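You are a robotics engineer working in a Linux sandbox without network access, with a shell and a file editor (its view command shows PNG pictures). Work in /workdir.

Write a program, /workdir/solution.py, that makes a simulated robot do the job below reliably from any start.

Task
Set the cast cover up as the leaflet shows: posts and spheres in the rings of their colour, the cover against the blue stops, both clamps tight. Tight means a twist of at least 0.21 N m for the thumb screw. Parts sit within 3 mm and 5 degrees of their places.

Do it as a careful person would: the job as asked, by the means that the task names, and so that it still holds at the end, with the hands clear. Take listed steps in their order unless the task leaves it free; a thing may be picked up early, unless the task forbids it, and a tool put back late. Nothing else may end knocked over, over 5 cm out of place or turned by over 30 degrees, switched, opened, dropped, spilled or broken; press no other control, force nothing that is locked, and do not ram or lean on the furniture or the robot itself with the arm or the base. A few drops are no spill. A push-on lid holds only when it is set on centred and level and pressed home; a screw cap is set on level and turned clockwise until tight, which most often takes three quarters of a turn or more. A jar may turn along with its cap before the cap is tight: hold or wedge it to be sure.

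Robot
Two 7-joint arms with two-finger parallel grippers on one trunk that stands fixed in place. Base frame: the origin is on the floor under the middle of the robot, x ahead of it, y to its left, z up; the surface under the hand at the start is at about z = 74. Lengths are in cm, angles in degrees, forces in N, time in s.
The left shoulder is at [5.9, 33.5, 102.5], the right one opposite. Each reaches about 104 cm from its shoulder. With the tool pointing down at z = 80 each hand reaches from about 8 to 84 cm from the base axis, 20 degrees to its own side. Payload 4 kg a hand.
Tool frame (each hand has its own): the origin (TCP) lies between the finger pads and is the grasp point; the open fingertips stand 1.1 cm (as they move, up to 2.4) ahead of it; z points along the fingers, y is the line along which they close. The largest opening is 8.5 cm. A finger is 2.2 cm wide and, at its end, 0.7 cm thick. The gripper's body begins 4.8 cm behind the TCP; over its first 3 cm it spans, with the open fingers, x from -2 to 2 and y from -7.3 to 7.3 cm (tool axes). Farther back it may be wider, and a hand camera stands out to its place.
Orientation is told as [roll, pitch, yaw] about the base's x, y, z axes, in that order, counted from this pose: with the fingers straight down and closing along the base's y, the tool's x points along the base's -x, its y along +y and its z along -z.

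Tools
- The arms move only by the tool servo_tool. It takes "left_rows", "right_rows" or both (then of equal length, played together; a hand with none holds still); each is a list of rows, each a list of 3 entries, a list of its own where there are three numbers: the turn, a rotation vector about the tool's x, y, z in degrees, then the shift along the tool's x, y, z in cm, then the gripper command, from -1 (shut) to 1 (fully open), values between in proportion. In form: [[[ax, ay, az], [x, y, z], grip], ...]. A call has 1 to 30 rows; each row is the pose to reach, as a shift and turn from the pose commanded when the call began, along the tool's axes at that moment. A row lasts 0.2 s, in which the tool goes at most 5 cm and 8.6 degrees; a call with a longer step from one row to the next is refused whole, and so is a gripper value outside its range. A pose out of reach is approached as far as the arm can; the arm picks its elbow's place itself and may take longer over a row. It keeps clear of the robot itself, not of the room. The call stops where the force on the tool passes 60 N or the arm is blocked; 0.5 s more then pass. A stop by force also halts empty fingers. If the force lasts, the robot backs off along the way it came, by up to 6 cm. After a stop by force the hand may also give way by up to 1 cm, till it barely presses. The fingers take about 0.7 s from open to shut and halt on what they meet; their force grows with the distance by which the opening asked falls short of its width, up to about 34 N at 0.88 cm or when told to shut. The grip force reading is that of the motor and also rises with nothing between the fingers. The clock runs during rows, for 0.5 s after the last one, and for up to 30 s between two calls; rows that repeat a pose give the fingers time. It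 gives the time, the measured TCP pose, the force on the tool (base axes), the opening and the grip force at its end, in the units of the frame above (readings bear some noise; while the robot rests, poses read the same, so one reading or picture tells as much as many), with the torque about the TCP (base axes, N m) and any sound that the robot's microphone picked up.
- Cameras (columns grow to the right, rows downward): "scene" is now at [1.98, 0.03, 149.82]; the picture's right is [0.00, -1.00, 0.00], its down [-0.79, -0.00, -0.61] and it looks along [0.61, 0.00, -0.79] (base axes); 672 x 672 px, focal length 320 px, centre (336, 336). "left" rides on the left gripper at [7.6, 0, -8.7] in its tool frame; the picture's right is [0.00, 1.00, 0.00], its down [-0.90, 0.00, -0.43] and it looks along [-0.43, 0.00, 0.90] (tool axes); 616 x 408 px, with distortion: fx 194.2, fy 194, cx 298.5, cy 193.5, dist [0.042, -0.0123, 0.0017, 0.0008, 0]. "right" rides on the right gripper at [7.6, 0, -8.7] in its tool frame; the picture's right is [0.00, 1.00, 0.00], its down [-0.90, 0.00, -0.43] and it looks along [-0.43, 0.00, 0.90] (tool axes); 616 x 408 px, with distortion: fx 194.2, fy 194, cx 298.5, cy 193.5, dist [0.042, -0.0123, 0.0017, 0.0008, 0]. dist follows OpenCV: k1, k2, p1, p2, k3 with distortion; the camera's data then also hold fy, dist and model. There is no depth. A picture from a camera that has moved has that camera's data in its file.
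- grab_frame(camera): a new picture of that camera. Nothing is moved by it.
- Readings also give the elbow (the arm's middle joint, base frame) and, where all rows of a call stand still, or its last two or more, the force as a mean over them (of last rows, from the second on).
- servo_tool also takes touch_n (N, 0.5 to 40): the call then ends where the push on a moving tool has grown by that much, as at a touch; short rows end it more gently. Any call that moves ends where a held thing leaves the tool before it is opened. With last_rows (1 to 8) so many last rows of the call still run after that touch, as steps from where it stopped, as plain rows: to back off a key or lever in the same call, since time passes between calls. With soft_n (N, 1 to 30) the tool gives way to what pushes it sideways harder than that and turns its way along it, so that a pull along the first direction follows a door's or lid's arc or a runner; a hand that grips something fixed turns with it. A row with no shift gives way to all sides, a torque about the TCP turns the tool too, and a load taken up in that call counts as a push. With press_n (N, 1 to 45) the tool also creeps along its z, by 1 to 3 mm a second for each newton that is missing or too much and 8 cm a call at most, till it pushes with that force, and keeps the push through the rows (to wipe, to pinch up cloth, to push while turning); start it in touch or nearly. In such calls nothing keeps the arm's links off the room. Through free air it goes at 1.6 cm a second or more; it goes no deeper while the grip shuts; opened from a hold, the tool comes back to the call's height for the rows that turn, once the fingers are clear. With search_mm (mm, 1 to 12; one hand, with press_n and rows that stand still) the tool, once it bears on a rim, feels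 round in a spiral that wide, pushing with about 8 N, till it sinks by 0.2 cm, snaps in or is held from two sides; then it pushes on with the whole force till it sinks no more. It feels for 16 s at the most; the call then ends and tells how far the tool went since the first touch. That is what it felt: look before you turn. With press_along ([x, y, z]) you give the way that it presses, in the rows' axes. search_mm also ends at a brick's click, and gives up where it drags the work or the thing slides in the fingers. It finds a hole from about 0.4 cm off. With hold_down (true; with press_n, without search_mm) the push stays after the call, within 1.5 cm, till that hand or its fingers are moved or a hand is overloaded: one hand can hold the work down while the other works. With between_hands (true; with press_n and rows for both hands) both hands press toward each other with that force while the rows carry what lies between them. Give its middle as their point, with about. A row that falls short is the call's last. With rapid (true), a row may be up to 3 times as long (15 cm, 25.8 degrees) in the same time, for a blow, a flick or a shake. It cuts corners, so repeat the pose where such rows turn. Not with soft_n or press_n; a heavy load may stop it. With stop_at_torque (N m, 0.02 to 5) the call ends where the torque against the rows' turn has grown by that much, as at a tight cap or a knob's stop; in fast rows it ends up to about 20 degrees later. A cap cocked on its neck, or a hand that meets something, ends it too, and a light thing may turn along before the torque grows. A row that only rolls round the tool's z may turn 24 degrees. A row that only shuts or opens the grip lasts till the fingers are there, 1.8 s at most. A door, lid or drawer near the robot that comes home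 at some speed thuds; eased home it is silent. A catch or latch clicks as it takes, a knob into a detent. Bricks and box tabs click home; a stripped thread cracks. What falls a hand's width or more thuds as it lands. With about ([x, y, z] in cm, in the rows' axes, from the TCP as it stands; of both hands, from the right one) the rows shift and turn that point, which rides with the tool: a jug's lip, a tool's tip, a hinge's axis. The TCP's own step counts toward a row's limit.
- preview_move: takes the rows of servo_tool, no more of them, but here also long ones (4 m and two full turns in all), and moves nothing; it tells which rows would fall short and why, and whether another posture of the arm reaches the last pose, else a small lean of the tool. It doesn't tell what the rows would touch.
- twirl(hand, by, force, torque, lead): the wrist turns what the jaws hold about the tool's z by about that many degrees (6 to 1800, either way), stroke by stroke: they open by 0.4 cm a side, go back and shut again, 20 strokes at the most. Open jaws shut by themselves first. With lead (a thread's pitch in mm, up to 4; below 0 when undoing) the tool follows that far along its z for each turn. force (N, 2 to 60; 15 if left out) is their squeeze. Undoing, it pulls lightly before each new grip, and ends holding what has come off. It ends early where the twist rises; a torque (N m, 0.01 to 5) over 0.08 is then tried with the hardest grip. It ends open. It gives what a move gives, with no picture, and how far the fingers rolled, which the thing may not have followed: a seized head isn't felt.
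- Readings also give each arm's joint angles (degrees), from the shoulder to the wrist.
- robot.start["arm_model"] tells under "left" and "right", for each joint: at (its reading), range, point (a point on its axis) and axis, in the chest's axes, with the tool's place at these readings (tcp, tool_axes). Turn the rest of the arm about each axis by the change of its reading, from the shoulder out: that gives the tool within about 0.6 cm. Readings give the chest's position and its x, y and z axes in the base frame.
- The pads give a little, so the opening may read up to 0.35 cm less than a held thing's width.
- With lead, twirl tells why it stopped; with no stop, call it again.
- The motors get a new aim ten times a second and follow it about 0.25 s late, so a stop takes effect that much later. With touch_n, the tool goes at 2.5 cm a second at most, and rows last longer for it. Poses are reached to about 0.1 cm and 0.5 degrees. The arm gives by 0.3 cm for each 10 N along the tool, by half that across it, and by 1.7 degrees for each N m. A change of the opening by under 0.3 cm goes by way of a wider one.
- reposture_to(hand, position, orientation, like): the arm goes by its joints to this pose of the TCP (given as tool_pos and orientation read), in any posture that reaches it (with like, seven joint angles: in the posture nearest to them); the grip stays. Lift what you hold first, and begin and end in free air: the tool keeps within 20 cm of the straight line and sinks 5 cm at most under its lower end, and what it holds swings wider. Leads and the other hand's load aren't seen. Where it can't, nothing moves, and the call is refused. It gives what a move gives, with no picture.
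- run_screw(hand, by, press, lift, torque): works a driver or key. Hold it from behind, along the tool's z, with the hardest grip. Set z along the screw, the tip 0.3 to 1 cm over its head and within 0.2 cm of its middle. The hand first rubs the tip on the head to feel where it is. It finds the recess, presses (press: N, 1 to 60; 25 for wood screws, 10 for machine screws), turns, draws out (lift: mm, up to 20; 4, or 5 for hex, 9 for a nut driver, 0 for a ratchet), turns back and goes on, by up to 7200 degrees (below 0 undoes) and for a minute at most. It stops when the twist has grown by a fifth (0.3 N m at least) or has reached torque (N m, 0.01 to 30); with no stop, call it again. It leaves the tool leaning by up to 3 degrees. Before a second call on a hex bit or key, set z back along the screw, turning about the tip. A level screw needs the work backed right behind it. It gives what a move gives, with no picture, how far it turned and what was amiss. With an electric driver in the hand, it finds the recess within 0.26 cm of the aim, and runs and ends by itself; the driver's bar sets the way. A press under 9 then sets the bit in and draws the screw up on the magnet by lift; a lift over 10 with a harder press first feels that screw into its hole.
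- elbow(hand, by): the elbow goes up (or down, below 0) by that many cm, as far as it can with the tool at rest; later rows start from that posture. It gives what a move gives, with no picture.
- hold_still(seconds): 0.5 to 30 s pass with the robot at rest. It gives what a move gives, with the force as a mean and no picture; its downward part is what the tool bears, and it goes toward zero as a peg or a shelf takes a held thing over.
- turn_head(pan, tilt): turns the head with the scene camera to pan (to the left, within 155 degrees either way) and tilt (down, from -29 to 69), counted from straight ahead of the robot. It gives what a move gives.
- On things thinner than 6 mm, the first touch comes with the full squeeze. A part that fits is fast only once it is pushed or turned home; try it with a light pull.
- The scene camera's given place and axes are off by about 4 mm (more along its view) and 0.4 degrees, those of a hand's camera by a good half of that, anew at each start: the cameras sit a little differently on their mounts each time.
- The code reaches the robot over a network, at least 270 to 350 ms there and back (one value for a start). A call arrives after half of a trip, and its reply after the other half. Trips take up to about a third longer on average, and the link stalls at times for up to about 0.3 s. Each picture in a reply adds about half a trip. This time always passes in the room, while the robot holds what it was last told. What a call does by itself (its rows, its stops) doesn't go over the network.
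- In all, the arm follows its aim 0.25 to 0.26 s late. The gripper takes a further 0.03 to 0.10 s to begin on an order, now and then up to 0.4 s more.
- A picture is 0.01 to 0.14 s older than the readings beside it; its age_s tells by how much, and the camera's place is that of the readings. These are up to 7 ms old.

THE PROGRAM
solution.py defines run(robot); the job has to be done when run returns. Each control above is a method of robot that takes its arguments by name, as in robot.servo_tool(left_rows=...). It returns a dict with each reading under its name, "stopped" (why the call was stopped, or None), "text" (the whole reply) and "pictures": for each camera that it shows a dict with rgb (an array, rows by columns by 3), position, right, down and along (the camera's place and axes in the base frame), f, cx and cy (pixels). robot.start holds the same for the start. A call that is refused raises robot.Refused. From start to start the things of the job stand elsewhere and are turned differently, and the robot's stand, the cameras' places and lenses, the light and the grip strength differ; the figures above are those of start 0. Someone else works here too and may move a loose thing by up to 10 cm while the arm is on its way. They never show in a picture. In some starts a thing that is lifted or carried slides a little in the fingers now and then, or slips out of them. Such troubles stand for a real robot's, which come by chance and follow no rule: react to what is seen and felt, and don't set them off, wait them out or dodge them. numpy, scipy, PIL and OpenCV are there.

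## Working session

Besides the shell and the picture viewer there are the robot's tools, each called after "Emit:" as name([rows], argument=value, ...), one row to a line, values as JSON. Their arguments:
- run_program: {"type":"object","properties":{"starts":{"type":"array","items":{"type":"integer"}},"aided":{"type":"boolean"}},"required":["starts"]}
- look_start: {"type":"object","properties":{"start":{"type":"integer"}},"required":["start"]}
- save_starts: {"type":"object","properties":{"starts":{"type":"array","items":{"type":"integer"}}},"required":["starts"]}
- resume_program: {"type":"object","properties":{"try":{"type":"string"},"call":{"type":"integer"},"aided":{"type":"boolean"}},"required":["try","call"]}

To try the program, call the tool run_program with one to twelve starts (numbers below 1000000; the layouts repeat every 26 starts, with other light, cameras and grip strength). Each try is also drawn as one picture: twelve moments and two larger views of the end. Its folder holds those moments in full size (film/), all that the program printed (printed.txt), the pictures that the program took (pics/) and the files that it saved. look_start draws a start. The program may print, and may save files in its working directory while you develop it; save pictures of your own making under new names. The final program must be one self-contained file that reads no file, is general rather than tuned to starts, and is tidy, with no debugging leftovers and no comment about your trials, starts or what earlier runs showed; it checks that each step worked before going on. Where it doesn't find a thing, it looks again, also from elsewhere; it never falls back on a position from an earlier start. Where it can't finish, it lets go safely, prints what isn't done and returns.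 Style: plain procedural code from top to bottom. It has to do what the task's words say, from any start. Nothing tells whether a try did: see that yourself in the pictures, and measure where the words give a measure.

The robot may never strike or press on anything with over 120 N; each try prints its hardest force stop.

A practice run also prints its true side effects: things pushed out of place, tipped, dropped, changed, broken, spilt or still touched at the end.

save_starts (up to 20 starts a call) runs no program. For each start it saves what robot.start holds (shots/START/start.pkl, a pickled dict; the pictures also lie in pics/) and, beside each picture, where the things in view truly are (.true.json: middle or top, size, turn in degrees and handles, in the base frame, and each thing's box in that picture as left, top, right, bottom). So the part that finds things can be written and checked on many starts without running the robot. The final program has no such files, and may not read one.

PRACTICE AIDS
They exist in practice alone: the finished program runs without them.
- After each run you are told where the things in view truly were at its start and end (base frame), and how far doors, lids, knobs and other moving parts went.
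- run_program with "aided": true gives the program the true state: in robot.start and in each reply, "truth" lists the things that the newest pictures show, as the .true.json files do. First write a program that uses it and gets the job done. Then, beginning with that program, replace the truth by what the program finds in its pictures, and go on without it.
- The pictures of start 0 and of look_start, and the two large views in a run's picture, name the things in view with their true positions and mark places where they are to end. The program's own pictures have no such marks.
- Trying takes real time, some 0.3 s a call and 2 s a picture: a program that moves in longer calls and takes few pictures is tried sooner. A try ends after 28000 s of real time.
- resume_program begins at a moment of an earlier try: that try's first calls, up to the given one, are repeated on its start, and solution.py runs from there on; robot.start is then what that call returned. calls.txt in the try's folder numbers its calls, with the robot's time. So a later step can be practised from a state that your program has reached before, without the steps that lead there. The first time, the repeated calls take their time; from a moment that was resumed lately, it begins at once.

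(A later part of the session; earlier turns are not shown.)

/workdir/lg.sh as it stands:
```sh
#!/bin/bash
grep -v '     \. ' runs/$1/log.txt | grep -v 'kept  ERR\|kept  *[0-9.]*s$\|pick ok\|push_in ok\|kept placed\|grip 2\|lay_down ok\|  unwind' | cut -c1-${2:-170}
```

```bash
cd /workdir; ./lg.sh 016_start2 190 | grep -v 'revise screw.*t9[0-9] moved\|FIND 0s'; awk '$1>=301 && $1<=316' runs/016_start2/log.txt | grep '  \. ' | cut -c1-220
```

```text
301  559.9 PLAN DRAG button [-16.    27.72  -0.35] t180 left [-0.43  2.46  0.  ] cost 14.7 lean -20 14.2s
305  585.2   PRESS
306  586.6   PRESS
308  591.3 SEARCH
339  633.0   found button [-16.37  28.61  -0.35] t180 m0.66 s0.49
339  633.0 FIND 6s missing {}
339  633.0 PLAN button [-16.37  28.61  -0.35] t180 left to [ 9.05 43.1  -0.35]  cost 5.7 lean -30 -30 gap 0.40 8.6s
343  661.2   revise button [-16.24  28.58  -0.35] t180 moved [ 0.13 -0.03  0.  ]  ERR [ 0.11 -0.12  0.09] true tilt 180 0.4s
357  687.0   revise button [ 9.11 42.94 -0.35] t180 moved [ 0.06 -0.16  0.  ]  ERR [-0.24 -0.26  0.09] true tilt 180 0.2s
357  687.0 PLAN button [ 9.11 42.94 -0.35] t180 left to [ 2.28 48.87 -0.8 ]  cost 11.1 lean 60 -30 gap 0.90 6.9s
362  702.3   revise button [ 9.17 43.22 -0.35] t180 moved [0.06 0.28 0.  ]  ERR [-0.18  0.02  0.09] true tilt 180 0.5s
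375  726.6 PLAN button [ 2.28 48.87 -0.8 ] t90 left to [4.  4.  2.5]  cost 6.3 lean 60 -30 gap 0.90 0.3s
380  735.0   revise button [ 2.14 48.94 -0.8 ] t90 moved [-0.14  0.07  0.  ]  ERR [-0.15 -0.02  0.04] true tilt 90 0.4s
398  770.0 PLAN post [-5.01 43.13 -0.3 ] t0 left to [-4.  8.  0.]  cost 0.0 lean 0 0 gap 0.90 0.5s
419  807.7 PLAN post [ 1.09 39.64 -0.3 ] t0 left to [8. 4. 0.]  cost 0.0 lean 0 0 gap 0.90 0.3s
445  852.4 PLAN post [-2.69 21.37  0.4 ] t0 left to [ 8. -4.  0.]  cost 0.0 lean 0 0 gap 0.90 0.5s
467  890.3 PLAN cover [14.48 29.37 -1.6 ] t0 left to [0.8  0.2  3.75]  cost 0.2 lean 0 0 gap 0.90 0.2s
488  927.1   slide_to_stops ok off [ 0.09  0.03 -0.  ]
492  931.2   revise cover [0.88 0.31 3.75] t0 moved [0.08 0.11 0.  ] placed ERR [ 0.03 -0.09  0.15] true tilt 0 0.4s
492  931.2 PLAN pillar [-15.62  10.98  -0.3 ] t0 left to [-0. 12.  0.]  cost 0.1 lean -10 -10 gap 0.90 0.5s
504  955.8   GO FAILED left [-0.12 11.88 13.87] [ 7.6 45.6] [45. 58. 73.]
504  955.8 SEARCH
535  993.7   revise strap [ 24.27 -28.73  -0.51] t87 moved [-0.04  0.06 -0.02]  ERR [-0.08 -0.04 -0.04] true tilt 87 6.8s
535  993.7   found pillar [-12.44  10.64  -0.3 ] t0 m0.81 s0.59
535  993.7 FIND 2s missing {}
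535  993.7 PLAN pillar [-12.44  10.64  -0.3 ] t0 left to [-0. 12.  0.]  cost 0.1 lean -10 -10 gap 0.90 0.3s
558 1041.3 PLAN pillar [ 10.81 -45.63  -0.3 ] t0 right to [  0. -12.   0.]  cost 0.0 lean 0 0 gap 0.90 0.3s
581 1081.6 PLAN strap [  6.13 -44.3   -1.59] t0 right to [  0.  -12.    4.4]  cost 2.5 lean -20 -20 gap 0.90 0.4s
605 1117.3 PLAN strap [ 24.27 -28.73  -0.51] t87 right to [ 15.47 -45.98  -0.6 ]  cost 7.1 lean 44 -40 gap 0.50 1.4s
628 1173.8   revise strap [ 15.79 -46.3   -0.6 ] t90 moved [ 0.32 -0.32  0.  ]  ERR [ 0.22 -0.12  0.04] true tilt 90 0.1s
628 1173.8 PLAN strap [ 15.79 -46.3   -0.6 ] t90 right to [-0.  12.   4.4]  cost 3.8 lean -60 30 gap 0.90 0.2s
633 1186.1   revise strap [ 15.75 -46.06  -0.6 ] t90 moved [-0.07  0.27  0.  ]  ERR [0.15 0.14 0.04] true tilt 90 0.4s
652 1222.5   revise strap [-0.  12.   4.4] t0 GONE placed ERR [ 0.05 -2.4  -0.56] true tilt 8 0.6s
652 1222.5 SEARCH
683 1262.6   found strap [-0.23 14.33  5.52] t10 m0.68 s0.58
683 1262.6 FIND 17s missing {}
683 1262.6 PLAN strap [-0.23 14.33  5.52] t10 left to [-0.  12.   4.4]  cost 0.6 lean 5 10 gap 0.90 0.1s
687 1293.7   revise strap [-0.13 14.34  5.37] t6 moved [ 0.02  0.02 -0.02]  ERR [-0.09 -0.1   0.06] true tilt 8 0.3s
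704 1320.1 PLAN screw [13.74 -6.02  0.02] t94 left to [ 0.  -8.   5.6]  cost 2.4 lean 34 -60 gap 0.90 0.4s
716 1343.0   pick FAILED lean 35 gap 0.90
716 1343.0 SEARCH
747 1380.8   found screw [13.54 -6.9   0.05] t95 m0.49 s0.41
747 1380.8 FIND 9s missing {}
747 1380.8 PLAN screw [13.54 -6.9   0.05] t95 left to [-0.   8.   5.6]  cost 3.8 lean -47 50 gap 0.50 1.9s
752 1407.9   revise screw [13.54 -6.9   0.05] t95 GONE   0.2s
752 1407.9 FIND 9s missing {'screw': 1}
752 1407.9 SEARCH
783 1461.0   found screw [13.54 -6.9   0.01] t94 m0.53 s0.44
783 1461.0 FIND 7s missing {}
783 1461.0 PLAN screw [13.54 -6.9   0.01] t94 left to [ 0.  -8.   5.6]  cost 3.7 lean -46 50 gap 0.50 0.9s
789 1485.2   revise screw [13.54 -6.9   0.01] t94 GONE   0.3s
789 1485.2 FIND 11s missing {'screw': 1}
789 1485.2 SEARCH
820 1540.3   found screw [13.85 -6.88  1.12] t134 m0.36 s0.25
820 1540.3 FIND 9s missing {}
820 1540.3 PLAN screw [-11.96 -16.23   0.03] t94 left to [-0.   8.   5.6]  cost 4.8 lean -37 60 gap 0.90 1.7s
842 1610.3   push_screw_in ok off [-0.01 -0.06  0.53]
846 1612.8   revise screw [0.02 8.03 6.28] t0 moved [0.02 0.03 0.13] placed  0.2s
846 1612.8 PLAN screw [13.85 -6.88  1.12] t134 left to [13.94 19.48 -0.23]  cost 2.7 lean -44 9 gap 0.90 1.4s
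852 1627.4   revise screw [13.85 -6.88  1.12] t134 GONE   0.3s
852 1627.4 FIND 12s missing {'screw': 1}
852 1627.4 SEARCH
883 1681.0   found screw [13.53 -6.89 -0.02] t93 m0.63 s0.45
883 1681.0 FIND 6s missing {}
883 1681.0 PLAN screw [13.53 -6.89 -0.02] t93 left to [ 0.  -8.   5.6]  cost 3.3 lean -45 50 gap 0.90 0.2s
889 1701.5   revise screw [13.53 -6.89 -0.02] t93 GONE   0.2s
889 1701.5 FIND 12s missing {'screw': 1}
889 1701.5 SEARCH
920 1755.6   found screw [13.53 -6.84 -0.15] t88 m0.46 s0.36
920 1755.6 FIND 8s missing {}
920 1755.6 PLAN screw [13.53 -6.84 -0.15] t88 left to [ 0.  -8.   5.6]  cost 2.7 lean -28 60 gap 0.90 0.3s
925 1778.3   revise screw [13.53 -6.84 -0.15] t88 GONE   0.3s
925 1778.3 FIND 12s missing {'screw': 1}
925 1778.3 SEARCH
956 1835.2   found screw [13.53 -6.89  0.04] t94 m0.53 s0.42
956 1835.2 FIND 9s missing {}
956 1835.2 PLAN screw [13.53 -6.89  0.04] t94 left to [ 0.  -8.   5.6]  cost 3.6 lean -46 50 gap 0.50 0.3s
962 1860.5   revise screw [13.53 -6.89  0.04] t94 GONE   0.3s
962 1860.5 FIND 10s missing {'screw': 1}
962 1860.5 SEARCH
993 1914.1   found screw [13.89 -6.83  1.12] t136 m0.36 s0.24
993 1914.1 FIND 9s missing {}
993 1914.1 PLAN screw [13.89 -6.83  1.12] t136 left to [12.96 20.6  -0.23]  cost 4.1 lean 36 -19 gap 0.90 1.1s
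997 1941.0   revise screw [13.36 -7.48 -0.24] t82 moved [-0.7  -0.83 -2.06]   0.3s
1011 1970.2   revise screw [12.46 20.16 -0.23] t82 moved [-0.5  -0.48  0.  ]   0.1s
1011 1970.2 PLAN screw [12.46 20.16 -0.23] t82 left to [ 0.  -8.   5.6]  cost 1.8 lean 26 -60 gap 0.90 0.2s
1023 1994.2   pick FAILED lean 26 gap 0.90
1023 1994.2 SEARCH
1054 2035.5   found screw [12.66 20.65 -0.23] t82 m0.64 s0.42
1054 2035.5 FIND 9s missing {}
1054 2035.5 PLAN screw [12.66 20.65 -0.23] t82 left to [ 0.  -8.   5.6]  cost 2.0 lean -32 50 gap 0.90 0.2s
1077 2102.6   push_screw_in ok off [-0.1  -0.04  0.41]
1081 2105.0   revise screw [-0.03 -7.98  6.34] t0 moved [-0.03  0.01  0.33] placed  0.3s
1081 2105.0 TIGHTEN screw [0.02 8.03 6.28] t0
1090 2305.7   twirled {'by': 1800, 'lead': 1.25, 'torque': 0.3} ('left', 'the twist at the wrist rose to the torque asked for')
1093 2308.3   revise screw [0.   8.07 5.47] t1 moved [ 0.    0.06 -0.43] placed  0.3s
1093 2308.3   tight True screw [0.   8.07 5.47] t1
1093 2308.3 TIGHTEN screw [-0.03 -7.98  6.34] t0
1104 2502.9   twirled {'by': 1800, 'lead': 1.25, 'torque': 0.3} ('right', 'the twist at the wrist rose to the torque asked for')
1107 2507.3   revise screw [ 0.01 -7.94  5.57] t1 moved [ 0.01  0.06 -0.33] placed  0.2s
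1107 2507.3   tight True screw [ 0.01 -7.94  5.57] t1
1107 2507.3 PLAN sphere [-16.86 -22.34  -0.3 ] t0 right to [ -8. -12.   0.]  cost 0.1 lean -10 -10 gap 0.90 0.3s
1130 2546.2 PLAN sphere [-10.02 -36.23   0.4 ] t0 right to [  8. -12.   0.]  cost 0.1 lean -10 -10 gap 0.90 0.2s
1135 2556.3   revise sphere [ -4.57 -36.03   0.5 ] t4 moved [0.14 0.08 0.1 ]  ERR [ 0.06 -0.06  0.14] true tilt 0 0.3s
1153 2585.2 PLAN sphere [ -4.57 -36.03   0.5 ] t4 right to [-8. 12.  0.]  cost 0.0 lean -6 -10 gap 0.90 0.2s
1157 2591.4   revise sphere [ -4.83 -36.11   0.4 ] t0 moved [-0.15 -0.06 -0.1 ]  ERR [-0.08 -0.11  0.05] true tilt 0 0.2s
1174 2620.5 PLAN sphere [  2.47 -23.61  -0.3 ] t0 right to [ 8. 12.  0.]  cost 0.2 lean 20 20 gap 0.90 0.1s
1196 2656.1 SEARCH
1227 2699.1   final cover [0.88 0.31 3.75] t0 True 
1227 2699.1   final strap [  0.  -12.    4.4] t0 True 
1227 2699.1   final strap [-0.  12.   4.4] t0 True 
1227 2699.1   final screw [0.   8.07 5.47] t1 True True
1227 2699.1   final screw [ 0.01 -7.94  5.57] t1 True True
1227 2699.1 END real 2641 s None
302  578.3     . servo l 16  [-12.91  27.88  11.95] w0.00 F [0 0 0] Tz-0.01 J [ 23  28  33 115 -13  62  18]  stops so far: 1
303  581.3     . servo l 11 {'touch_n': 12} [-14.89  27.97   7.13] w0.00 F [-1  0 -1] Tz-0.01 J [ 21  32  31 121 -16  53  21]  stops so far: 1
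304  582.6     . servo l 2  [-14.77  27.97   7.27] w0.00 F [0 0 0] Tz0.00 J [ 21  32  31 121 -16  52  21]  stops so far: 1
305  585.2     . servo l 9 {'touch_n': 6} [-16.26  28.02   3.51] w0.00 F [0 0 0] Tz0.01 J [ 19  36  29 125 -20  45  25]  stops so far: 1
306  586.6     . servo l 3 {'press_n': 6} [-16.19  27.98   3.05] w0.00 F [0 0 2] Tz-0.02 J [ 19  37  28 125 -21  44  25]  stops so far: 1
307  590.1     . servo l 13 {'press_n': 6} [-16.59  30.48   3.16] w0.00 F [0 1 6] Tz0.02 J [ 15  37  29 125 -19  44  28]  stops so far: 1
308  591.3     . servo l 2  [-13.75  30.46  11.4 ] w0.00 F [0 0 0] Tz0.00 J [ 19  28  33 116 -12  60  22]  stops so far: 1
309  592.7     . servo r 3  [-10.3    5.68  23.12] w8.55 F [ 0 -1  0] Tz0.00 J [77 32  6 82 32 67 80]  stops so far: 1
310  598.5     . repos r 0  [ -6.42 -36.16  26.75] w8.55 F [0 0 0] Tz0.00 J [-33  10 -43 103   7  69  78]  stops so far: 1
311  599.9     . servo l 3  [-13.62  30.45  23.12] w8.48 F [0 0 0] Tz-0.03 J [ 22  16  35 106  -5  81  14]  stops so far: 1
312  604.5     . repos l 0  [-6.35 24.27 26.8 ] w8.48 F [0 0 0] Tz0.01 J [-33  10 -44 103   8  69  77]  stops so far: 1
313  606.5     . servo l 6  [-0.08 27.19 12.93] w8.48 F [ 0 -1  0] Tz-0.05 J [-52  43 -44 103  -7  53 110]  stops so far: 1
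313  606.5     . servo r 6  [ -0.05 -27.24  12.84] w8.55 F [0 1 0] Tz0.00 J [-40  42 -48 109  -9  41  97]  stops so far: 1
316  611.2     . servo l 14  [-14.38  11.3   15.64] w8.48 F [0 0 0] Tz-0.01 J [ 31  11   1 122   0  47 -21]  stops so far: 1
316  611.2     . servo r 14  [-14.54 -29.86  15.67] w8.55 F [0 1 0] Tz-0.02 J [ 12   8  -8 127   2  46 -21]  stops so far: 1
```

```bash
cd /workdir; ls; wc -l src/*; cat mk.sh; ls runs | tail -20
```

```text
PL.pkl
__pycache__
alls.pkl
cal.py
dev.py
dv.py
e2.py
e3.py
e4.py
e5.py
e6.py
e7.py
e8.py
e9.py
ed.py
k1.py
lg.sh
lib0.py
m1.py
m2.py
mk.sh
mont.py
old
p.py
pf.py
pics
r1.py
r2.py
rec.py
res.py
runs
sheet.py
shots
solution.py
src
start0
t1.py
t10.py
t11.py
t12.py
t13.py
t14.py
t15.py
t16.py
t17.py
t18.py
t19.py
t2.py
t20.py
t21.py
t3.py
t4.py
t5.py
t6.py
t7.py
t8.py
t9.py
v
    87 src/a_base.py
   171 src/b_models.py
   107 src/c1_views.py
   218 src/c2_render.py
   299 src/c3_find.py
   103 src/d_motion.py
   219 src/e_plan.py
   153 src/f_choose.py
   205 src/g_travel.py
   344 src/h_handle.py
    99 src/x_debug.py
  2005 total
#!/bin/bash
cd /workdir
if [ "$1" = final ]; then cat src/[a-w]*.py > solution.py; else cat src/[a-x]*.py > solution.py; fi
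python -m py_compile solution.py && wc -l solution.py
011_start18
011_start2
011_start22
011_start24
011_start3
011_start5
011_start6
011_start8
012_start16
012_start3
013_start0
013_start1
013_start6
013_start8
014_start14
014_start2
014_start24
014_start7
015_start24
016_start2
```

```bash
cd /workdir; cat src/a_base.py src/b_models.py
```

```text
"""Sets the cast cover up on the fixture plate, step by step as the leaflet shows.

Both hand cameras survey the table and are calibrated on the plate's rings. Every thing is a set
of convex pieces whose outline is fitted to the pictures. Grasps are searched against a height map
of those pieces, a held part is measured by both cameras, and each part is looked at once it is set.
Lengths are in cm and angles in degrees; a pose is a 4 x 4 matrix.
"""
from functools import cache
from itertools import product

import cv2
import numpy as np
from numpy.linalg import inv, norm
from scipy.ndimage import gaussian_filter
from scipy.optimize import least_squares
from scipy.spatial import ConvexHull, cKDTree
from scipy.spatial.transform import Rotation

HANDS = ('left', 'right')
SIDE = {'left': 1, 'right': -1}
OTHER = {'left': 'right', 'right': 'left'}
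X, Y, Z = np.eye(3)
PITCH = 4.0
PLATE_THICKNESS = 1.6
RINGS = {'white': [(2, 3), (2, -3), (-2, 3), (-2, -3)], 'blue': [(-1, 2), (2, 1), (2, -1)],
         'gold': [(-1, 1), (1, 1), (0, -1)], 'red': [(0, 3), (0, -3)]}
CAMERA_IN_TOOL = np.array([7.6, 0, -8.7])
UPPER_ARM, FOREARM, WRIST = 42.1, 31.4, 31.0
FULL_OPENING = 8.5
TIGHTENING_TORQUE = 0.3  # N m, with a margin over the 0.21 that count as tight

S = {}  # what is known during a run: the robot, its last readings, the things and the pictures


# ---------------------------------------------------------------- poses

def unit(v):
    return v / (norm(v, axis=-1, keepdims=True) + 1e-12)


def beyond(value, low, high):
    return np.maximum(np.maximum(low - value, value - high), 0)


def angle_of(cosine):
    return np.degrees(np.arccos(np.clip(cosine, -1, 1)))


def shift(*p):
    pose = np.eye(4)
    pose[:3, 3] = np.ravel(p)
    return pose


def turn(rotation_vector):
    pose = np.eye(4)
    pose[:3, :3] = cv2.Rodrigues(np.radians(np.asarray(rotation_vector, float)))[0]
    return pose


def pose_from(position, axes):
    pose = shift(position)
    pose[:3, :3] = Rotation.from_matrix(np.transpose(axes)).as_matrix()
    return pose


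def turn_of(pose):
    return Rotation.from_matrix(pose[..., :3, :3]).as_rotvec(degrees=True)


def angle_between(poses, pose):
    return angle_of(((poses[..., :3, :3] * pose[:3, :3]).sum((-1, -2)) - 1) / 2)


def swing(a, b):
    """The smallest rotation vector that takes the direction a to b."""
    axis = np.cross(a, b)
    return unit(axis if norm(axis) > 1e-9 else np.cross(a, X + 0.3 * Y)) * np.degrees(np.arctan2(norm(axis), a @ b))


def apply(pose, points):
    return np.asarray(points, float) @ pose[:3, :3].T + pose[:3, 3]


def pointing_down(yaw, lean=0):
    """A tool orientation; a positive lean points the fingers toward the camera's side."""
    return turn(Z * yaw) @ turn(Y * (180 + lean))


# ---------------------------------------------------------------- the things, as convex pieces

# Log brightness against the table, red against blue, green against both: their means and spreads.
COLOURS = {
    'table': ((-0.03, 0.149, -0.011), (0.16, 0.012, 0.005)),
    'plate': ((-0.82, -0.042, 0.022), (0.2, 0.018, 0.008)),
    'white': ((0.24, 0.008, 0.003), (0.14, 0.014, 0.005)),
    'cast': ((-0.1, -0.02, 0.011), (0.16, 0.014, 0.006)),
    'steel': ((-0.05, -0.008, 0.012), (0.28, 0.025, 0.008)),
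    'black': ((-1.2, -0.015, 0.015), (0.38, 0.03, 0.01)),
    'gold': ((-0.45, 0.56, -0.095), (0.3, 0.1, 0.025)),
    'blue': ((-0.62, -0.42, 0.095), (0.25, 0.09, 0.022)),
    'red': ((-0.7, 0.51, 0.32), (0.32, 0.08, 0.055)),
    'hole': ((-0.9, 0.02, 0.003), (0.45, 0.035, 0.01)),
    'void': ((-1.5, 0.3, 0.1), (0.45, 0.25, 0.15)),
    'shade': ((-0.45, 0.062, 0.0), (0.33, 0.03, 0.006)),
    'mirror': ((-0.5, 0.02, 0.006), (0.35, 0.035, 0.009)),
    'mirrored table': ((-0.37, 0.108, -0.005), (0.18, 0.018, 0.006)),
    'print': ((-0.3, 0.0, 0.01), (0.6, 0.1, 0.04)),
    'room': ((-0.3, 0.0, 0.01), (0.6, 0.1, 0.04)),
    'robot': ((0, 0, 0), (1, 1, 1)),
}
MATERIAL = {name: i for i, name in enumerate(COLOURS)}
COLOUR_MEANS, COLOUR_SPREADS = np.array(list(COLOURS.values()), np.float32).transpose(1, 0, 2)
COLOUR_PEAKS = -np.log(COLOUR_SPREADS).sum(1)
SHINY = MATERIAL['steel'], MATERIAL['mirror']
TABLE_TINT = np.float32([1.12, 1.0, 0.82])


def piece(points, material):
    points = np.array(points, float)
    planes = np.unique(ConvexHull(points).equations.round(5), axis=0)
    return {'points': points, 'planes': planes, 'material': MATERIAL[material]}


def box(xs, ys, zs, material):
    return piece([(x, y, z) for x in xs for y in ys for z in zs], material)


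def rod(radius, zs, material, x=0, y=0, chamfer=0.0):
    profile = [(radius, zs[0]), (radius, zs[1] - chamfer)] + [(radius - chamfer, zs[1])] * (chamfer > 0)
    return piece([(x + r * np.cos(a), y + r * np.sin(a), z) for a in np.radians(np.arange(0, 360, 18)) for r, z in profile], material)


def directions(count):
    """Unit vectors spread evenly over all directions."""
    z, angles = np.linspace(-1, 1, count), 2.39996 * np.arange(count)
    return np.c_[np.sqrt(1 - z * z) * np.cos(angles), np.sqrt(1 - z * z) * np.sin(angles), z]


def block(xs, ys, height):
    return [box(xs, ys, (0, height - 0.05), 'shade'), box(xs, ys, (height - 0.05, height), 'white')]


def rack(half_depth, height, holes):
    return [*block((-half_depth, half_depth), (-7.8, 7.8), height),
            *[rod(0.55, (z - 0.1, z + 0.01), 'hole', x, y) for x, y, z in holes]]


HOLES = {
    'plate': [(i * PITCH, j * PITCH, 0) for i in range(-2, 3) for j in range(-3, 4)],
    'post rack': [(x, y, 2.0) for x in (-5.2, 0, 5.2) for y in (-5.2, 0, 5.2)],
    'sphere rack': [(x, y, 2.0) for x in (-2.6, 2.6) for y in (-5.2, 0, 5.2)],
    'strap rest': [(x, -6.0, 3.4) for x in (-2.8, 2.8)],
}
SCREW_REACH = 4.0  # from a strap's heel hole to its screw hole
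SCREW_LENGTH = 6.55

# A round part has its axis along z and its origin at the shoulder on which it sits.
MODELS = {
    'standoff': [rod(1.0, (0, 2.5), 'gold', chamfer=0.1), rod(0.5, (-1.3, 0), 'gold'), rod(0.33, (2.4, 2.51), 'void')],
    'button': [rod(0.8, (0, 0.95), 'mirror'), rod(0.8, (0.95, 1.25), 'steel', chamfer=0.25), rod(0.8, (-0.01, 0.02), 'steel'),
               rod(0.3, (-0.85, 0), 'mirror')],
    'post': [rod(1.0, (0, 4.95), 'blue', chamfer=0.25), rod(0.5, (-1.3, 0), 'blue')],
    'pillar': [rod(1.0, (0, 4.4), 'red'), rod(0.5, (-1.3, 0), 'red'), rod(0.3, (4.4, 5.2), 'red')],
    'sphere': [piece(1.265 * directions(70) + 4.05 * Z, 'white'), rod(0.8, (0, 1.1), 'mirror', chamfer=0.15),
               rod(0.35, (1.1, 2.9), 'mirror'), rod(0.5, (-1.3, 0), 'mirror')],
    'screw': [rod(1.5, (0.75, 2.15), 'black'), rod(1.4, (2.1, 2.16), 'plate'), rod(0.75, (0, 0.75), 'black'),
              rod(0.39, (-4.75, 0), 'mirror'), rod(0.3, (-SCREW_LENGTH, -4.75), 'mirror')],
    'strap': [box((-1, 7.1), (-1, 1), (0, 1.2), 'red'), box((7.1, 8.4), (-1, 1), (0.06, 1.2), 'black'),
              box((7.1, 8.4), (-1, 1), (0, 0.06), 'red'),
              *[rod(radius, zs, 'void', x) for radius, x in ((0.36, 0), (0.48, SCREW_REACH)) for zs in ((-0.01, 0.05), (1.15, 1.21))]],
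    'cover': [box((-6.2, 6.2), (-6.8, 6.8), (0, 0.55), 'cast'), rod(2.0, (0.55, 3.5), 'cast', -0.8, -0.2),
              rod(1.15, (0.55, 1.7), 'cast', 4.1, -2.45), rod(1.2, (3.4, 3.51), 'hole', -0.8, -0.2),
              *[rod(0.33, (0.45, 0.56), 'hole', x, y) for x in (-5, 5) for y in (-5.6, 5.6)],
              *[piece([(x, y + d, z) for x, y, z in ((-0.8, -0.2, 0.55), (-0.8, -0.2, 2.4), (*end, 0.55)) for d in (-0.15, 0.15)], 'cast')
                for end in ((5, 1.8), (-5.4, 1.5), (-5, -3.1))]],
    'post rack': rack(7.8, 2.0, HOLES['post rack']),
    'sphere rack': rack(5.5, 2.0, HOLES['sphere rack']),
    'strap rest': [*rack(5.5, 0.7, HOLES['strap rest']), *block((-5.5, 5.5), (-7.8, -4.2), 3.4),
                   *block((-5, 5), (-1.6, -0.6), 1.6), *block((-5, 5), (5.55, 6.55), 1.6)],
    'leaflet': [piece([(x + d, y, z) for x, z in ((0, 0), (11.2, 28)) for d in (0, 0.3) for y in (-21, 21)], 'white'),
                piece([(x + d, y, z) for x, z in ((0.1, 0.4), (11, 27.5)) for d in (-0.1, 0) for y in (-20.5, 20.5)], 'room'),
                piece([(x, y, z) for x, z in ((0.5, 0), (11.5, 27.5), (16, 0)) for y in (-21, 21)], 'room')],
    'plate': [box((-10.4, 10.4), (-14.4, 14.4), (-PLATE_THICKNESS, 0), 'plate'),
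              *[box((-1.1, 1.1), (s * 14.4, s * 16.6), (-1.6, -1.2), 'plate') for s in (-1, 1)],
              *[rod(0.5, (-1.2, -0.9), 'steel', 0, s * 15.5) for s in (-1, 1)],
              *[rod(1.4, (-0.1, 0.01), 'print', i * PITCH, j * PITCH) for holes in RINGS.values() for i, j in holes],
              *[rod(0.9, (-0.1, 0.01), 'print', 0, s * 2 * PITCH) for s in (-1, 1)],
              box((-10.1, -9), (-13, 13), (-0.1, 0.01), 'print'), box((-9, 9), (13.2, 14.1), (-0.1, 0.01), 'print')],
}
LYING_TILT = {'sphere': 83.5, 'screw': 81.5}  # the other round parts lie level
COUNTS = {'standoff': 3, 'button': 3, 'post': 3, 'cover': 1, 'pillar': 2, 'strap': 2, 'screw': 2, 'sphere': 4}
ROUND = ('standoff', 'button', 'post', 'pillar', 'screw', 'sphere')
FIXTURES = ('leaflet', 'post rack', 'sphere rack', 'strap rest')


def in_rings(colour, height=0.0):
    return [shift(i * PITCH, j * PITCH, height) for i, j in RINGS[colour]]


# The leaflet's steps in their order, with the places of the parts in the plate's frame.
PLACES = {
    'standoff': in_rings('gold'),
    'button': in_rings('gold', 2.5),
    'post': in_rings('blue'),
    'cover': [shift(0.8, 0.2, 3.75)],
    'pillar': in_rings('red'),
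    'strap': [place @ turn(Z * yaw) for place, yaw in zip(in_rings('red', 4.4), (-90, 90))],
    'screw': [shift(0, side * 2 * PITCH, 5.6) for side in (1, -1)],
    'sphere': in_rings('white'),
}


def fingertip(opening):
    """How far the fingertips stand ahead of the TCP."""
    return np.sqrt(5.7 ** 2 - (opening / 2 - 0.55) ** 2) - 3.3


def hand_pieces(opening):
    """The gripper and wrist in the tool frame: first the four pieces of the pads, then the rest."""
    w, t = opening / 2, fingertip(opening)
    links = [piece([(x, s * y, z) for x in (-1.95, 1.95)
                    for y, z in ((w + 0.3, t - 5), (w + 3.3, t - 5), (6.4 + w / 4, -6.5), (6.4 + w / 4, -9.5), (0, -9.5))], 'robot')
             for s in (-1, 1)]
    return [*[box((-1.1, 1.1), (s * w, s * (w + 0.75)), (t - 3.8, t), 'robot') for s in (-1, 1)],
            *[box((-1.1, 1.1), (s * w, s * (w + 1.35)), (t - 3.8, t - 0.75), 'robot') for s in (-1, 1)],
            *[box((-1.4, 1.4), (s * w, s * (w + 3.3)), (t - 5.3, t - 3.8), 'robot') for s in (-1, 1)], *links,
            box((-2.2, 2.2), (-3.8, 3.8), (-10, -4.8), 'robot'), rod(3.9, (-14, -8.5), 'robot'), rod(4.7, (-36, -14), 'robot'),
            box((-5.5, 0), (-1.5, 1.5), (-11.8, -8.1), 'robot'), box((0, 8.3), (-4.5, 4.5), (-17, -14), 'robot'),
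            box((3, 10), (-1.4, 1.4), (-11.3, -8.2), 'robot')]


def solids(kind):
    return [part for part in MODELS[kind] if part['material'] not in (MATERIAL['void'], MATERIAL['hole'])]


def corners(thing):
    return apply(thing['pose'], np.vstack([p['points'] for p in MODELS[thing['kind']]]))


def centre(thing):
    return corners(thing).mean(0)


def cast(part, pose, origin, rays, shine=False):
    """How far along each ray from the origin the convex piece is entered; infinite where it is missed.

    With shine, also tells which rays the piece mirrors upward.
    """
    normals = part['planes'][:, :3] @ pose[:3, :3].T
    room = normals @ (pose[:3, 3] - origin) - part['planes'][:, 3] + 1e-9
    nearness = normals / room[:, None] @ rays.reshape(-1, 3).T
    enter, leave = nearness[room < 0].min(0, initial=1), nearness[room >= 0].max(0, initial=0)
    distance = np.where(enter > leave, 1 / np.maximum(enter, 1e-12), np.inf).reshape(rays.shape[:-1])
    if not shine:
        return distance
    faces = normals[np.where(room[:, None] < 0, nearness, np.inf).argmin(0)].reshape(rays.shape)
    return distance, rays[..., 2] > 2 * (rays * faces).sum(-1) * faces[..., 2] - 0.1
```

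```bash
cd /workdir; cat src/c1_views.py src/c2_render.py
```

```text
# ---------------------------------------------------------------- pictures and calibration

def make_view(name, picture):
    """An undistorted picture with its camera, and the places of both hands at that moment."""
    lens = np.array([[picture['f'], 0, picture['cx']], [0, picture.get('fy', picture['f']), picture['cy']], [0, 0, 1.0]])
    rgb = np.asarray(picture['rgb'], np.float32)
    maps = cv2.initUndistortRectifyMap(lens, np.array(picture.get('dist', [0] * 5), float), None, lens, rgb.shape[1::-1], cv2.CV_32F)
    given = pose_from(picture['position'], [picture['right'], picture['down'], picture['along']])
    rgb = cv2.remap(rgb, *maps, cv2.INTER_CUBIC, borderMode=cv2.BORDER_REPLICATE).clip(0, 255)
    return {'name': name, 'lens': lens, 'given': given, 'pose': given @ S['mounts'][name], 'rgb': rgb,
            'blind': cv2.remap(np.zeros(rgb.shape[:2], np.uint8), *maps, cv2.INTER_NEAREST, borderValue=1) > 0,
            'hands': [(tool(hand), S['now'][hand + '_width']) for hand in HANDS]}


def project(view, points):
    local = (points - view['pose'][:3, 3]) @ view['pose'][:3, :3]
    return local[..., :2] / np.maximum(local[..., 2:], 0.5) * np.diag(view['lens'])[:2] + view['lens'][:2, 2]


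def sample(image, pixels, outside=0.0):
    """The image's values at these pixels, given as rows by columns by 2."""
    return cv2.remap(image, pixels.astype(np.float32), None, cv2.INTER_LINEAR, borderValue=(outside,) * 4)


def level_grid(xs, ys, z):
    return np.stack(np.meshgrid(xs, ys, [z], indexing='ij'), -1)[:, :, 0]


def ring_contrasts(image):
    red, green, blue = image.transpose(2, 0, 1)
    return {'white': image.min(2), 'blue': blue - red, 'gold': green - blue, 'red': red - green}


def ring_template(half, cell, width):
    return np.exp(-((np.hypot(*np.mgrid[-half:half + 1, -half:half + 1]) * cell - 1.18) / width) ** 2).astype(np.float32)


def find_plate(views):
    """The plate's rough x, y, z and yaw, from the pattern of its coloured rings, or None."""
    cell, kernel = 0.3, np.ones((5, 5))
    grid = level_grid(np.arange(20, 90, cell), np.arange(-50, 50, cell), 75.6)
    template = ring_template(7, cell, 0.25)
    response = dict.fromkeys(RINGS, 0)
    for view in views:
        image = sample(view['rgb'], project(view, grid), 120)
        dark = np.clip((115 - cv2.morphologyEx(image.mean(2), cv2.MORPH_OPEN, kernel)) / 25, 0, 1)
        for colour, contrast in ring_contrasts(image).items():
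            lines = np.clip(cv2.morphologyEx(contrast, cv2.MORPH_TOPHAT, kernel) / 50, 0, 1) * dark
            response[colour] += cv2.filter2D(lines, -1, template / template.sum())
    best, place = 3, None
    for yaw in range(-45, 46):
        total = 0
        for colour, holes in RINGS.items():
            for i, j in holes:
                dx, dy, _ = apply(turn(Z * yaw), [i, j, 0]) * PITCH / cell
                total += cv2.warpAffine(response[colour], np.float32([[1, 0, -dy], [0, 1, -dx]]), grid.shape[1::-1])
        if total.max() > best:
            best, place = total.max(), np.r_[grid[np.unravel_index(total.argmax(), total.shape)], yaw]
    return place


def measure_rings(view, plate):
    """The rings that the view shows clearly: their places on the plate and in the picture."""
    cell, found = 0.05, []
    template = ring_template(32, cell, 0.2)
    patch = level_grid(np.arange(-45, 46) * cell, np.arange(-45, 46) * cell, 0)
    for colour, holes in RINGS.items():
        for i, j in holes:
            centre = apply(plate, [i * PITCH, j * PITCH, 0])
            pixels = project(view, centre + patch)
            if unit(view['pose'][:3, 3] - centre)[2] < 0.5 or pixels.min() < 0 or (pixels >= view['rgb'].shape[1::-1]).any():
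                continue
            match = cv2.matchTemplate(ring_contrasts(sample(view['rgb'], pixels))[colour], template, cv2.TM_CCOEFF_NORMED)
            a, b = np.unravel_index(match.argmax(), match.shape)
            if match[a, b] > 0.85 and min(a, b) > 0 and max(a, b) < len(match) - 1:
                offset = np.array([a + peak(*match[a - 1:a + 2, b]), b + peak(*match[a, b - 1:b + 2])]) - 13
                found.append([i * PITCH, j * PITCH, 0, *project(view, centre + np.r_[offset * cell, 0])])
    return np.array(found).reshape(-1, 5)


def peak(before, top, after):
    return 0.5 * (before - after) / np.minimum(before - 2 * top + after, -1e-9)


def calibrate(views, place):
    """Finds the plate and how the hand cameras sit on their mounts; returns the plate's pose, or None."""
    def set_poses(x):
        for hand, error in zip(HANDS, x[4:].reshape(2, 6)):
            S['mounts'][hand] = shift(error[:3]) @ turn(error[3:])
        for view in views:
            view['pose'] = view['given'] @ S['mounts'][view['name']]
        return shift(x[:3]) @ turn(Z * x[3])

    def residuals(x):
        plate = set_poses(x)
        errors = [(project(view, apply(plate, found[:, :3])) - found[:, 3:]).ravel() for view, found in zip(views, rings)]
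        return np.r_[np.concatenate(errors) / 0.25, x[4:] / 0.3]

    x = np.r_[place, np.zeros(12)]
    for _ in range(3):
        plate = set_poses(x)
        rings = [measure_rings(view, plate) for view in views]
        x = least_squares(residuals, x, loss='soft_l1').x
    counts = [sum(len(found) for view, found in zip(views, rings) if view['name'] == hand) for hand in HANDS]
    return set_poses(x) if min(counts) >= 12 else None


# ---------------------------------------------------------------- comparing things with pictures

def rays_through(view, pixels):
    flat = (pixels - view['lens'][:2, 2]) / np.diag(view['lens'])[:2]
    return np.concatenate([flat, np.ones_like(flat[..., :1])], -1) @ view['pose'][:3, :3].T


def window_rays(view, window):
    right, down, ahead = (view['pose'][:3, :3] @ inv(view['lens'])).T
    return np.arange(window[0].start, window[0].stop)[:, None, None] * down + (np.arange(window[1].start, window[1].stop)[:, None] * right + ahead)


def draw(view, pieces, pose):
    """For each piece in view: its window in the picture, its depth there and its material."""
    layers = []
    for part in pieces:
        points = apply(pose, part['points'])
        if ((points - view['pose'][:3, 3]) @ view['pose'][:3, 2]).max() < 3:
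            continue
        pixels = project(view, points)
        low = np.maximum(np.floor(pixels.min(0)), 0).astype(int)
        high = np.minimum(np.ceil(pixels.max(0)) + 1, view['rgb'].shape[1::-1]).astype(int)
        if (low < high).all():
            window = np.s_[low[1]:high[1], low[0]:high[0]]
            if part['material'] in SHINY:
                distance, upward = cast(part, pose, view['pose'][:3, 3], window_rays(view, window), shine=True)
                layers.append((window, distance, np.where(upward, *SHINY)))
            else:
                distance = cast(part, pose, view['pose'][:3, 3], window_rays(view, window))
                layers.append((window, distance, np.broadcast_to(part['material'], distance.shape)))
    return layers


def paint(depth, materials, layers):
    for window, distance, material in layers:
        nearer = distance < depth[window]
        depth[window][nearer] = distance[nearer]
        materials[window][nearer] = material[nearer]


def prepare(view):
    """Adds the bare table and the hands as the view must show them, and its colours relative to the table's."""
    rays = window_rays(view, tuple(slice(0, n) for n in view['rgb'].shape[:2]))
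    depth = ((S['table'] - view['pose'][2, 3]) / np.minimum(rays[..., 2], -1e-3)).astype(np.float32)
    ground = apply(inv(S['plate']), view['pose'][:3, 3] + rays * depth[..., None])[..., :2]
    on_table = ((ground > S['edges'][0]) & (ground < S['edges'][1])).all(-1)
    materials = np.where(on_table, MATERIAL['table'], MATERIAL['room']).astype(np.uint8)
    for hand, (pose, opening) in zip(HANDS, view['hands']):
        paint(depth, materials, draw(view, hand_pieces(opening)[:-3 if hand == view['name'] else None], pose))
    depth[view['blind']], materials[view['blind']] = 0, MATERIAL['robot']
    hands = cv2.dilate((materials == MATERIAL['robot']).astype(np.uint8), np.ones((5, 5))) > 0
    depth[hands] = cv2.erode(depth, np.ones((5, 5)))[hands]
    materials[hands] = MATERIAL['robot']
    red, green, blue = view['rgb'].transpose(2, 0, 1)
    tan = (materials == MATERIAL['table']) & (green > 80) & (red > 1.17 * blue) & (red < 2.2 * blue)
    if tan.sum() > 2000:
        S['tan'][view['name']] = np.median(view['rgb'][tan], axis=0)
    view['light'] = view['rgb'] / S['tan'][view['name']] * TABLE_TINT
    red, green, blue = cv2.GaussianBlur(view['light'], None, 0.6).transpose(2, 0, 1) + np.float32(0.05)
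    view['colour'] = np.dstack([np.log((red + green + blue) / 3.09), (red - blue) / (red + blue),
                                (red + blue - 2 * green) / (red + blue + 2 * green)])
    view['other'] = np.max([likelihood(view['colour'], MATERIAL[name]) - 5 for name in ('print', 'gold', 'red')], axis=0)
    view['bare'], view['layers'], view['slope'] = (depth, materials), {}, np.float32(rays[..., 2])
    return view


def likelihood(colours, material):
    """The log likelihood of the colours under the material; the table may lie in shadow."""
    light, warmth, tint = ((colours[..., i] - COLOUR_MEANS[:, i][material]) / COLOUR_SPREADS[:, i][material] for i in range(3))
    light = np.where((material == MATERIAL['table']) & (light < 0), 0.35 * light, light)
    return COLOUR_PEAKS[material] - 4 * np.log1p((light * light + warmth * warmth + tint * tint) / 5)


def likeness(colours, material):
    """As likelihood, but steel that mirrors the ground may look like the table or the plate."""
    plain, mirror = likelihood(colours, material), material == MATERIAL['mirror']
    if not np.any(mirror):
        return plain
    mirrored = np.maximum(likelihood(colours, MATERIAL['mirrored table']), likelihood(colours, MATERIAL['black']) - 1)
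    return np.where(mirror, np.maximum(plain, mirrored), plain)


def backdrop(view, things):
    """What the view should show with these things in it: depth, materials, and where materials meet."""
    depth, materials = (image.copy() for image in view['bare'])
    for thing in things:
        key = thing['kind'], thing['pose'].tobytes()
        if key not in view['layers']:
            view['layers'][key] = draw(view, MODELS[thing['kind']], thing['pose'])
        paint(depth, materials, view['layers'][key])
    kernel = np.ones((3, 3))
    return {'view': view, 'depth': depth, 'materials': materials,
            'range': (cv2.erode(materials, kernel), cv2.dilate(materials, kernel))}


def evidence(back, where, material):
    """From -1 to 1: how much better the material explains these pixels than the backdrop does."""
    colours = back['view']['colour'][where]
    low, high = back['range'][0][where], back['range'][1][where]
    rival = np.maximum(likelihood(colours, low), likelihood(colours, high))
    own = likeness(colours, material)
    odds = own - np.maximum(rival, back['view']['other'][where])
    odds = np.where(material == MATERIAL['mirror'], np.minimum(odds, np.maximum(own - likelihood(colours, MATERIAL['steel']) + 2, -1)), odds)
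    odds = np.where(low == high, odds, np.minimum(odds, np.maximum(odds - 4, 0)))
    odds = np.where(high == MATERIAL['room'], np.minimum(odds, 0.3), odds)
    return np.where(high == MATERIAL['robot'], 0, np.tanh(odds / 3))


def score(thing, backs):
    """The evidence for the thing summed over its silhouettes, and their area, both in square cm."""
    total = area = 0
    for back in backs:
        view = back['view']
        layers = draw(view, MODELS[thing['kind']], thing['pose'])
        for window, distance, material in layers:
            shown = (distance < back['depth'][window]) & (back['materials'][window] != MATERIAL['robot'])
            rows, columns = np.nonzero(shown)
            where, distance = (rows + window[0].start, columns + window[1].start), distance[shown]
            size = np.square(distance / view['lens'][0, 0]) * np.minimum(1, 30 / distance) ** 2
            for (down, across), other, _ in layers:
                inside = (where[0] >= down.start) & (where[0] < down.stop) & (where[1] >= across.start) & (where[1] < across.stop)
                size[inside] *= other[where[0][inside] - down.start, where[1][inside] - across.start] >= distance[inside]
            total += evidence(back, where, material[shown]) @ size
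            area += size @ (material[shown] != back['materials'][where])
    return total, area


def outline(thing, back):
    """Points on the thing's visible outline: in space, in the picture, their outward normals and materials."""
    view, pose, pieces = back['view'], thing['pose'], MODELS[thing['kind']]
    found = []
    for i, part in enumerate(pieces):
        points = apply(pose, part['points'])
        hull = cv2.convexHull(project(view, points).astype(np.float32), returnPoints=False)[:, 0]
        loop = points[np.r_[hull, hull[0]]]
        sides = np.diff(project(view, loop), axis=0)
        lengths = np.r_[0, np.cumsum(norm(sides, axis=1) + 1e-6)]
        places = np.interp(np.arange(1, lengths[-1], max(2, lengths[-1] / 150)), lengths, np.arange(len(loop)))
        side = places.astype(int)
        spots = loop[side] + (loop[side + 1] - loop[side]) * (places - side)[:, None]
        if part['material'] not in (MATERIAL['print'], MATERIAL['room']):
            found.append(np.c_[spots, unit(sides[side])[:, ::-1] * (1, -1), np.full((len(side), 2), (part['material'], i))])
    found = np.vstack(found)
    pixels, depth = project(view, found[:, :3]), (found[:, :3] - view['pose'][:3, 3]) @ view['pose'][:3, 2]
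    keep = (depth > 4) & ((pixels > 3) & (pixels < np.array(view['rgb'].shape[1::-1]) - 4)).all(1)
    found, pixels, depth = found[keep], pixels[keep], depth[keep]
    where = tuple(pixels.round().astype(int).T[::-1])
    keep = (back['depth'][where] > depth - 0.35) & (back['materials'][where] != MATERIAL['robot'])
    rays = rays_through(view, pixels + 1.2 * found[:, 3:5])
    under = np.full(len(rays), -1)
    for i, part in enumerate(pieces):
        distance = np.where(found[:, 6] == i, np.inf, cast(part, pose, view['pose'][:3, 3], rays))
        keep &= (distance > depth - 0.35) & (np.isinf(distance) | (found[:, 5] != part['material']))
        under[np.isfinite(distance)] = part['material']
    return found[keep, :3], pixels[keep], found[keep, 3:5], found[keep, 5].astype(int), under[keep]


def find_edges(back, pixels, normals, materials, under, span):
    """Along each normal: how many pixels off the real edge lies, and how clear it is, from 0 to 1."""
    view = back['view']
    steps = np.arange(-span - 3, span + 4)
    lines = (pixels[:, None] + normals[:, None] * steps[:, None]).clip(0, np.array(view['rgb'].shape[1::-1]) - 1)
    light, colours = np.sqrt(sample(view['light'], lines)), sample(view['colour'], lines)
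    behind = back['materials'][tuple(np.moveaxis(lines.round().astype(int), -1, 0)[::-1])]
    clear = (behind != MATERIAL['robot'])[:, 3:-3]
    behind = np.where(under[:, None] < 0, behind, under[:, None])
    rival = np.maximum(likelihood(colours, behind), likelihood(colours, MATERIAL['print']) - 1)
    own = likeness(colours, materials[:, None])
    own = np.where(materials[:, None] == MATERIAL['mirror'], np.maximum(own, likelihood(colours, MATERIAL['steel'])), own)
    own = 0.5 + 0.5 * np.tanh((own - rival) / 3)
    change = light[:, 3:-1] - light[:, 1:-3]
    slope = np.sqrt(np.square(change.mean(-1)) + 8 * change.var(-1))
    top = (slope[:, 1:-1] >= slope[:, :-2]) & (slope[:, 1:-1] >= slope[:, 2:])
    inner, outer = np.maximum(own[:, 1:-5], own[:, 2:-4]), np.minimum(own[:, 5:-1], own[:, 6:])
    sides = np.where(behind[:, 3:-3] == materials[:, None], 1.6 * inner, inner * (1 - 0.85 * outer))
    clarity = np.tanh(slope[:, 1:-1] / 0.08) * sides * top * clear
    rows, best = np.arange(len(lines)), (clarity / (1 + np.square(steps[3:-3] / span))).argmax(1)
    fine = peak(slope[rows, best], slope[rows, best + 1], slope[rows, best + 2]).clip(-0.5, 0.5)
    return steps[3:-3][best] + fine, clarity[rows, best]


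def fit(thing, backs, spans=(6, 4, 3, 2, 2)):
    """Moves the thing until its outline lies on the pictures' edges, keeping it out of the table.

    Each row of its freedom is a shift and a turn about its centre, of the size that may be expected.
    Returns the moved thing, with the share of its outline that the pictures bear out.
    """
    thing, freedom = dict(thing), thing['freedom']
    total = np.zeros(len(freedom))
    for span in spans:
        middle = centre(thing)
        normal_matrix, gradient, support, count = np.eye(len(freedom)), -total, 0, 0
        for back in backs:
            points, pixels, normals, materials, under = outline(thing, back)
            if len(points) < 4:
                continue
            offsets, clarity = find_edges(back, pixels, normals, materials, under, span)
            motion = freedom[:, None, :3] + np.cross(np.radians(freedom[:, None, 3:]), points - middle)
            slopes = ((project(back['view'], points + 1e-3 * motion) - pixels) * normals).sum(-1) * 1e3
            weights = clarity / (1 + np.square(offsets / (0.4 * span)))
            normal_matrix = normal_matrix + slopes * weights @ slopes.T
            gradient = gradient + slopes @ (weights * offsets)
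            support, count = support + weights.sum(), count + len(points)
        below = corners(thing)[corners(thing)[:, 2] < S['table'] - 0.02]
        lifts = (freedom[:, None, :3] + np.cross(np.radians(freedom[:, None, 3:]), below - middle))[..., 2]
        firmness = 3e4 / (len(below) + 1)
        step = np.linalg.solve(normal_matrix + firmness * lifts @ lifts.T, gradient + firmness * lifts @ (S['table'] - below[:, 2]))
        total += step
        change = step @ freedom
        thing['pose'] = shift(middle + change[:3]) @ turn(change[3:]) @ shift(-middle) @ thing['pose']
        thing['support'], thing['outline'] = support / (count + 10), count
    return thing


FREE = np.diag([1, 1, 1, 20, 20, 20.0])
FLAT = FREE[[0, 1, 5]]
```

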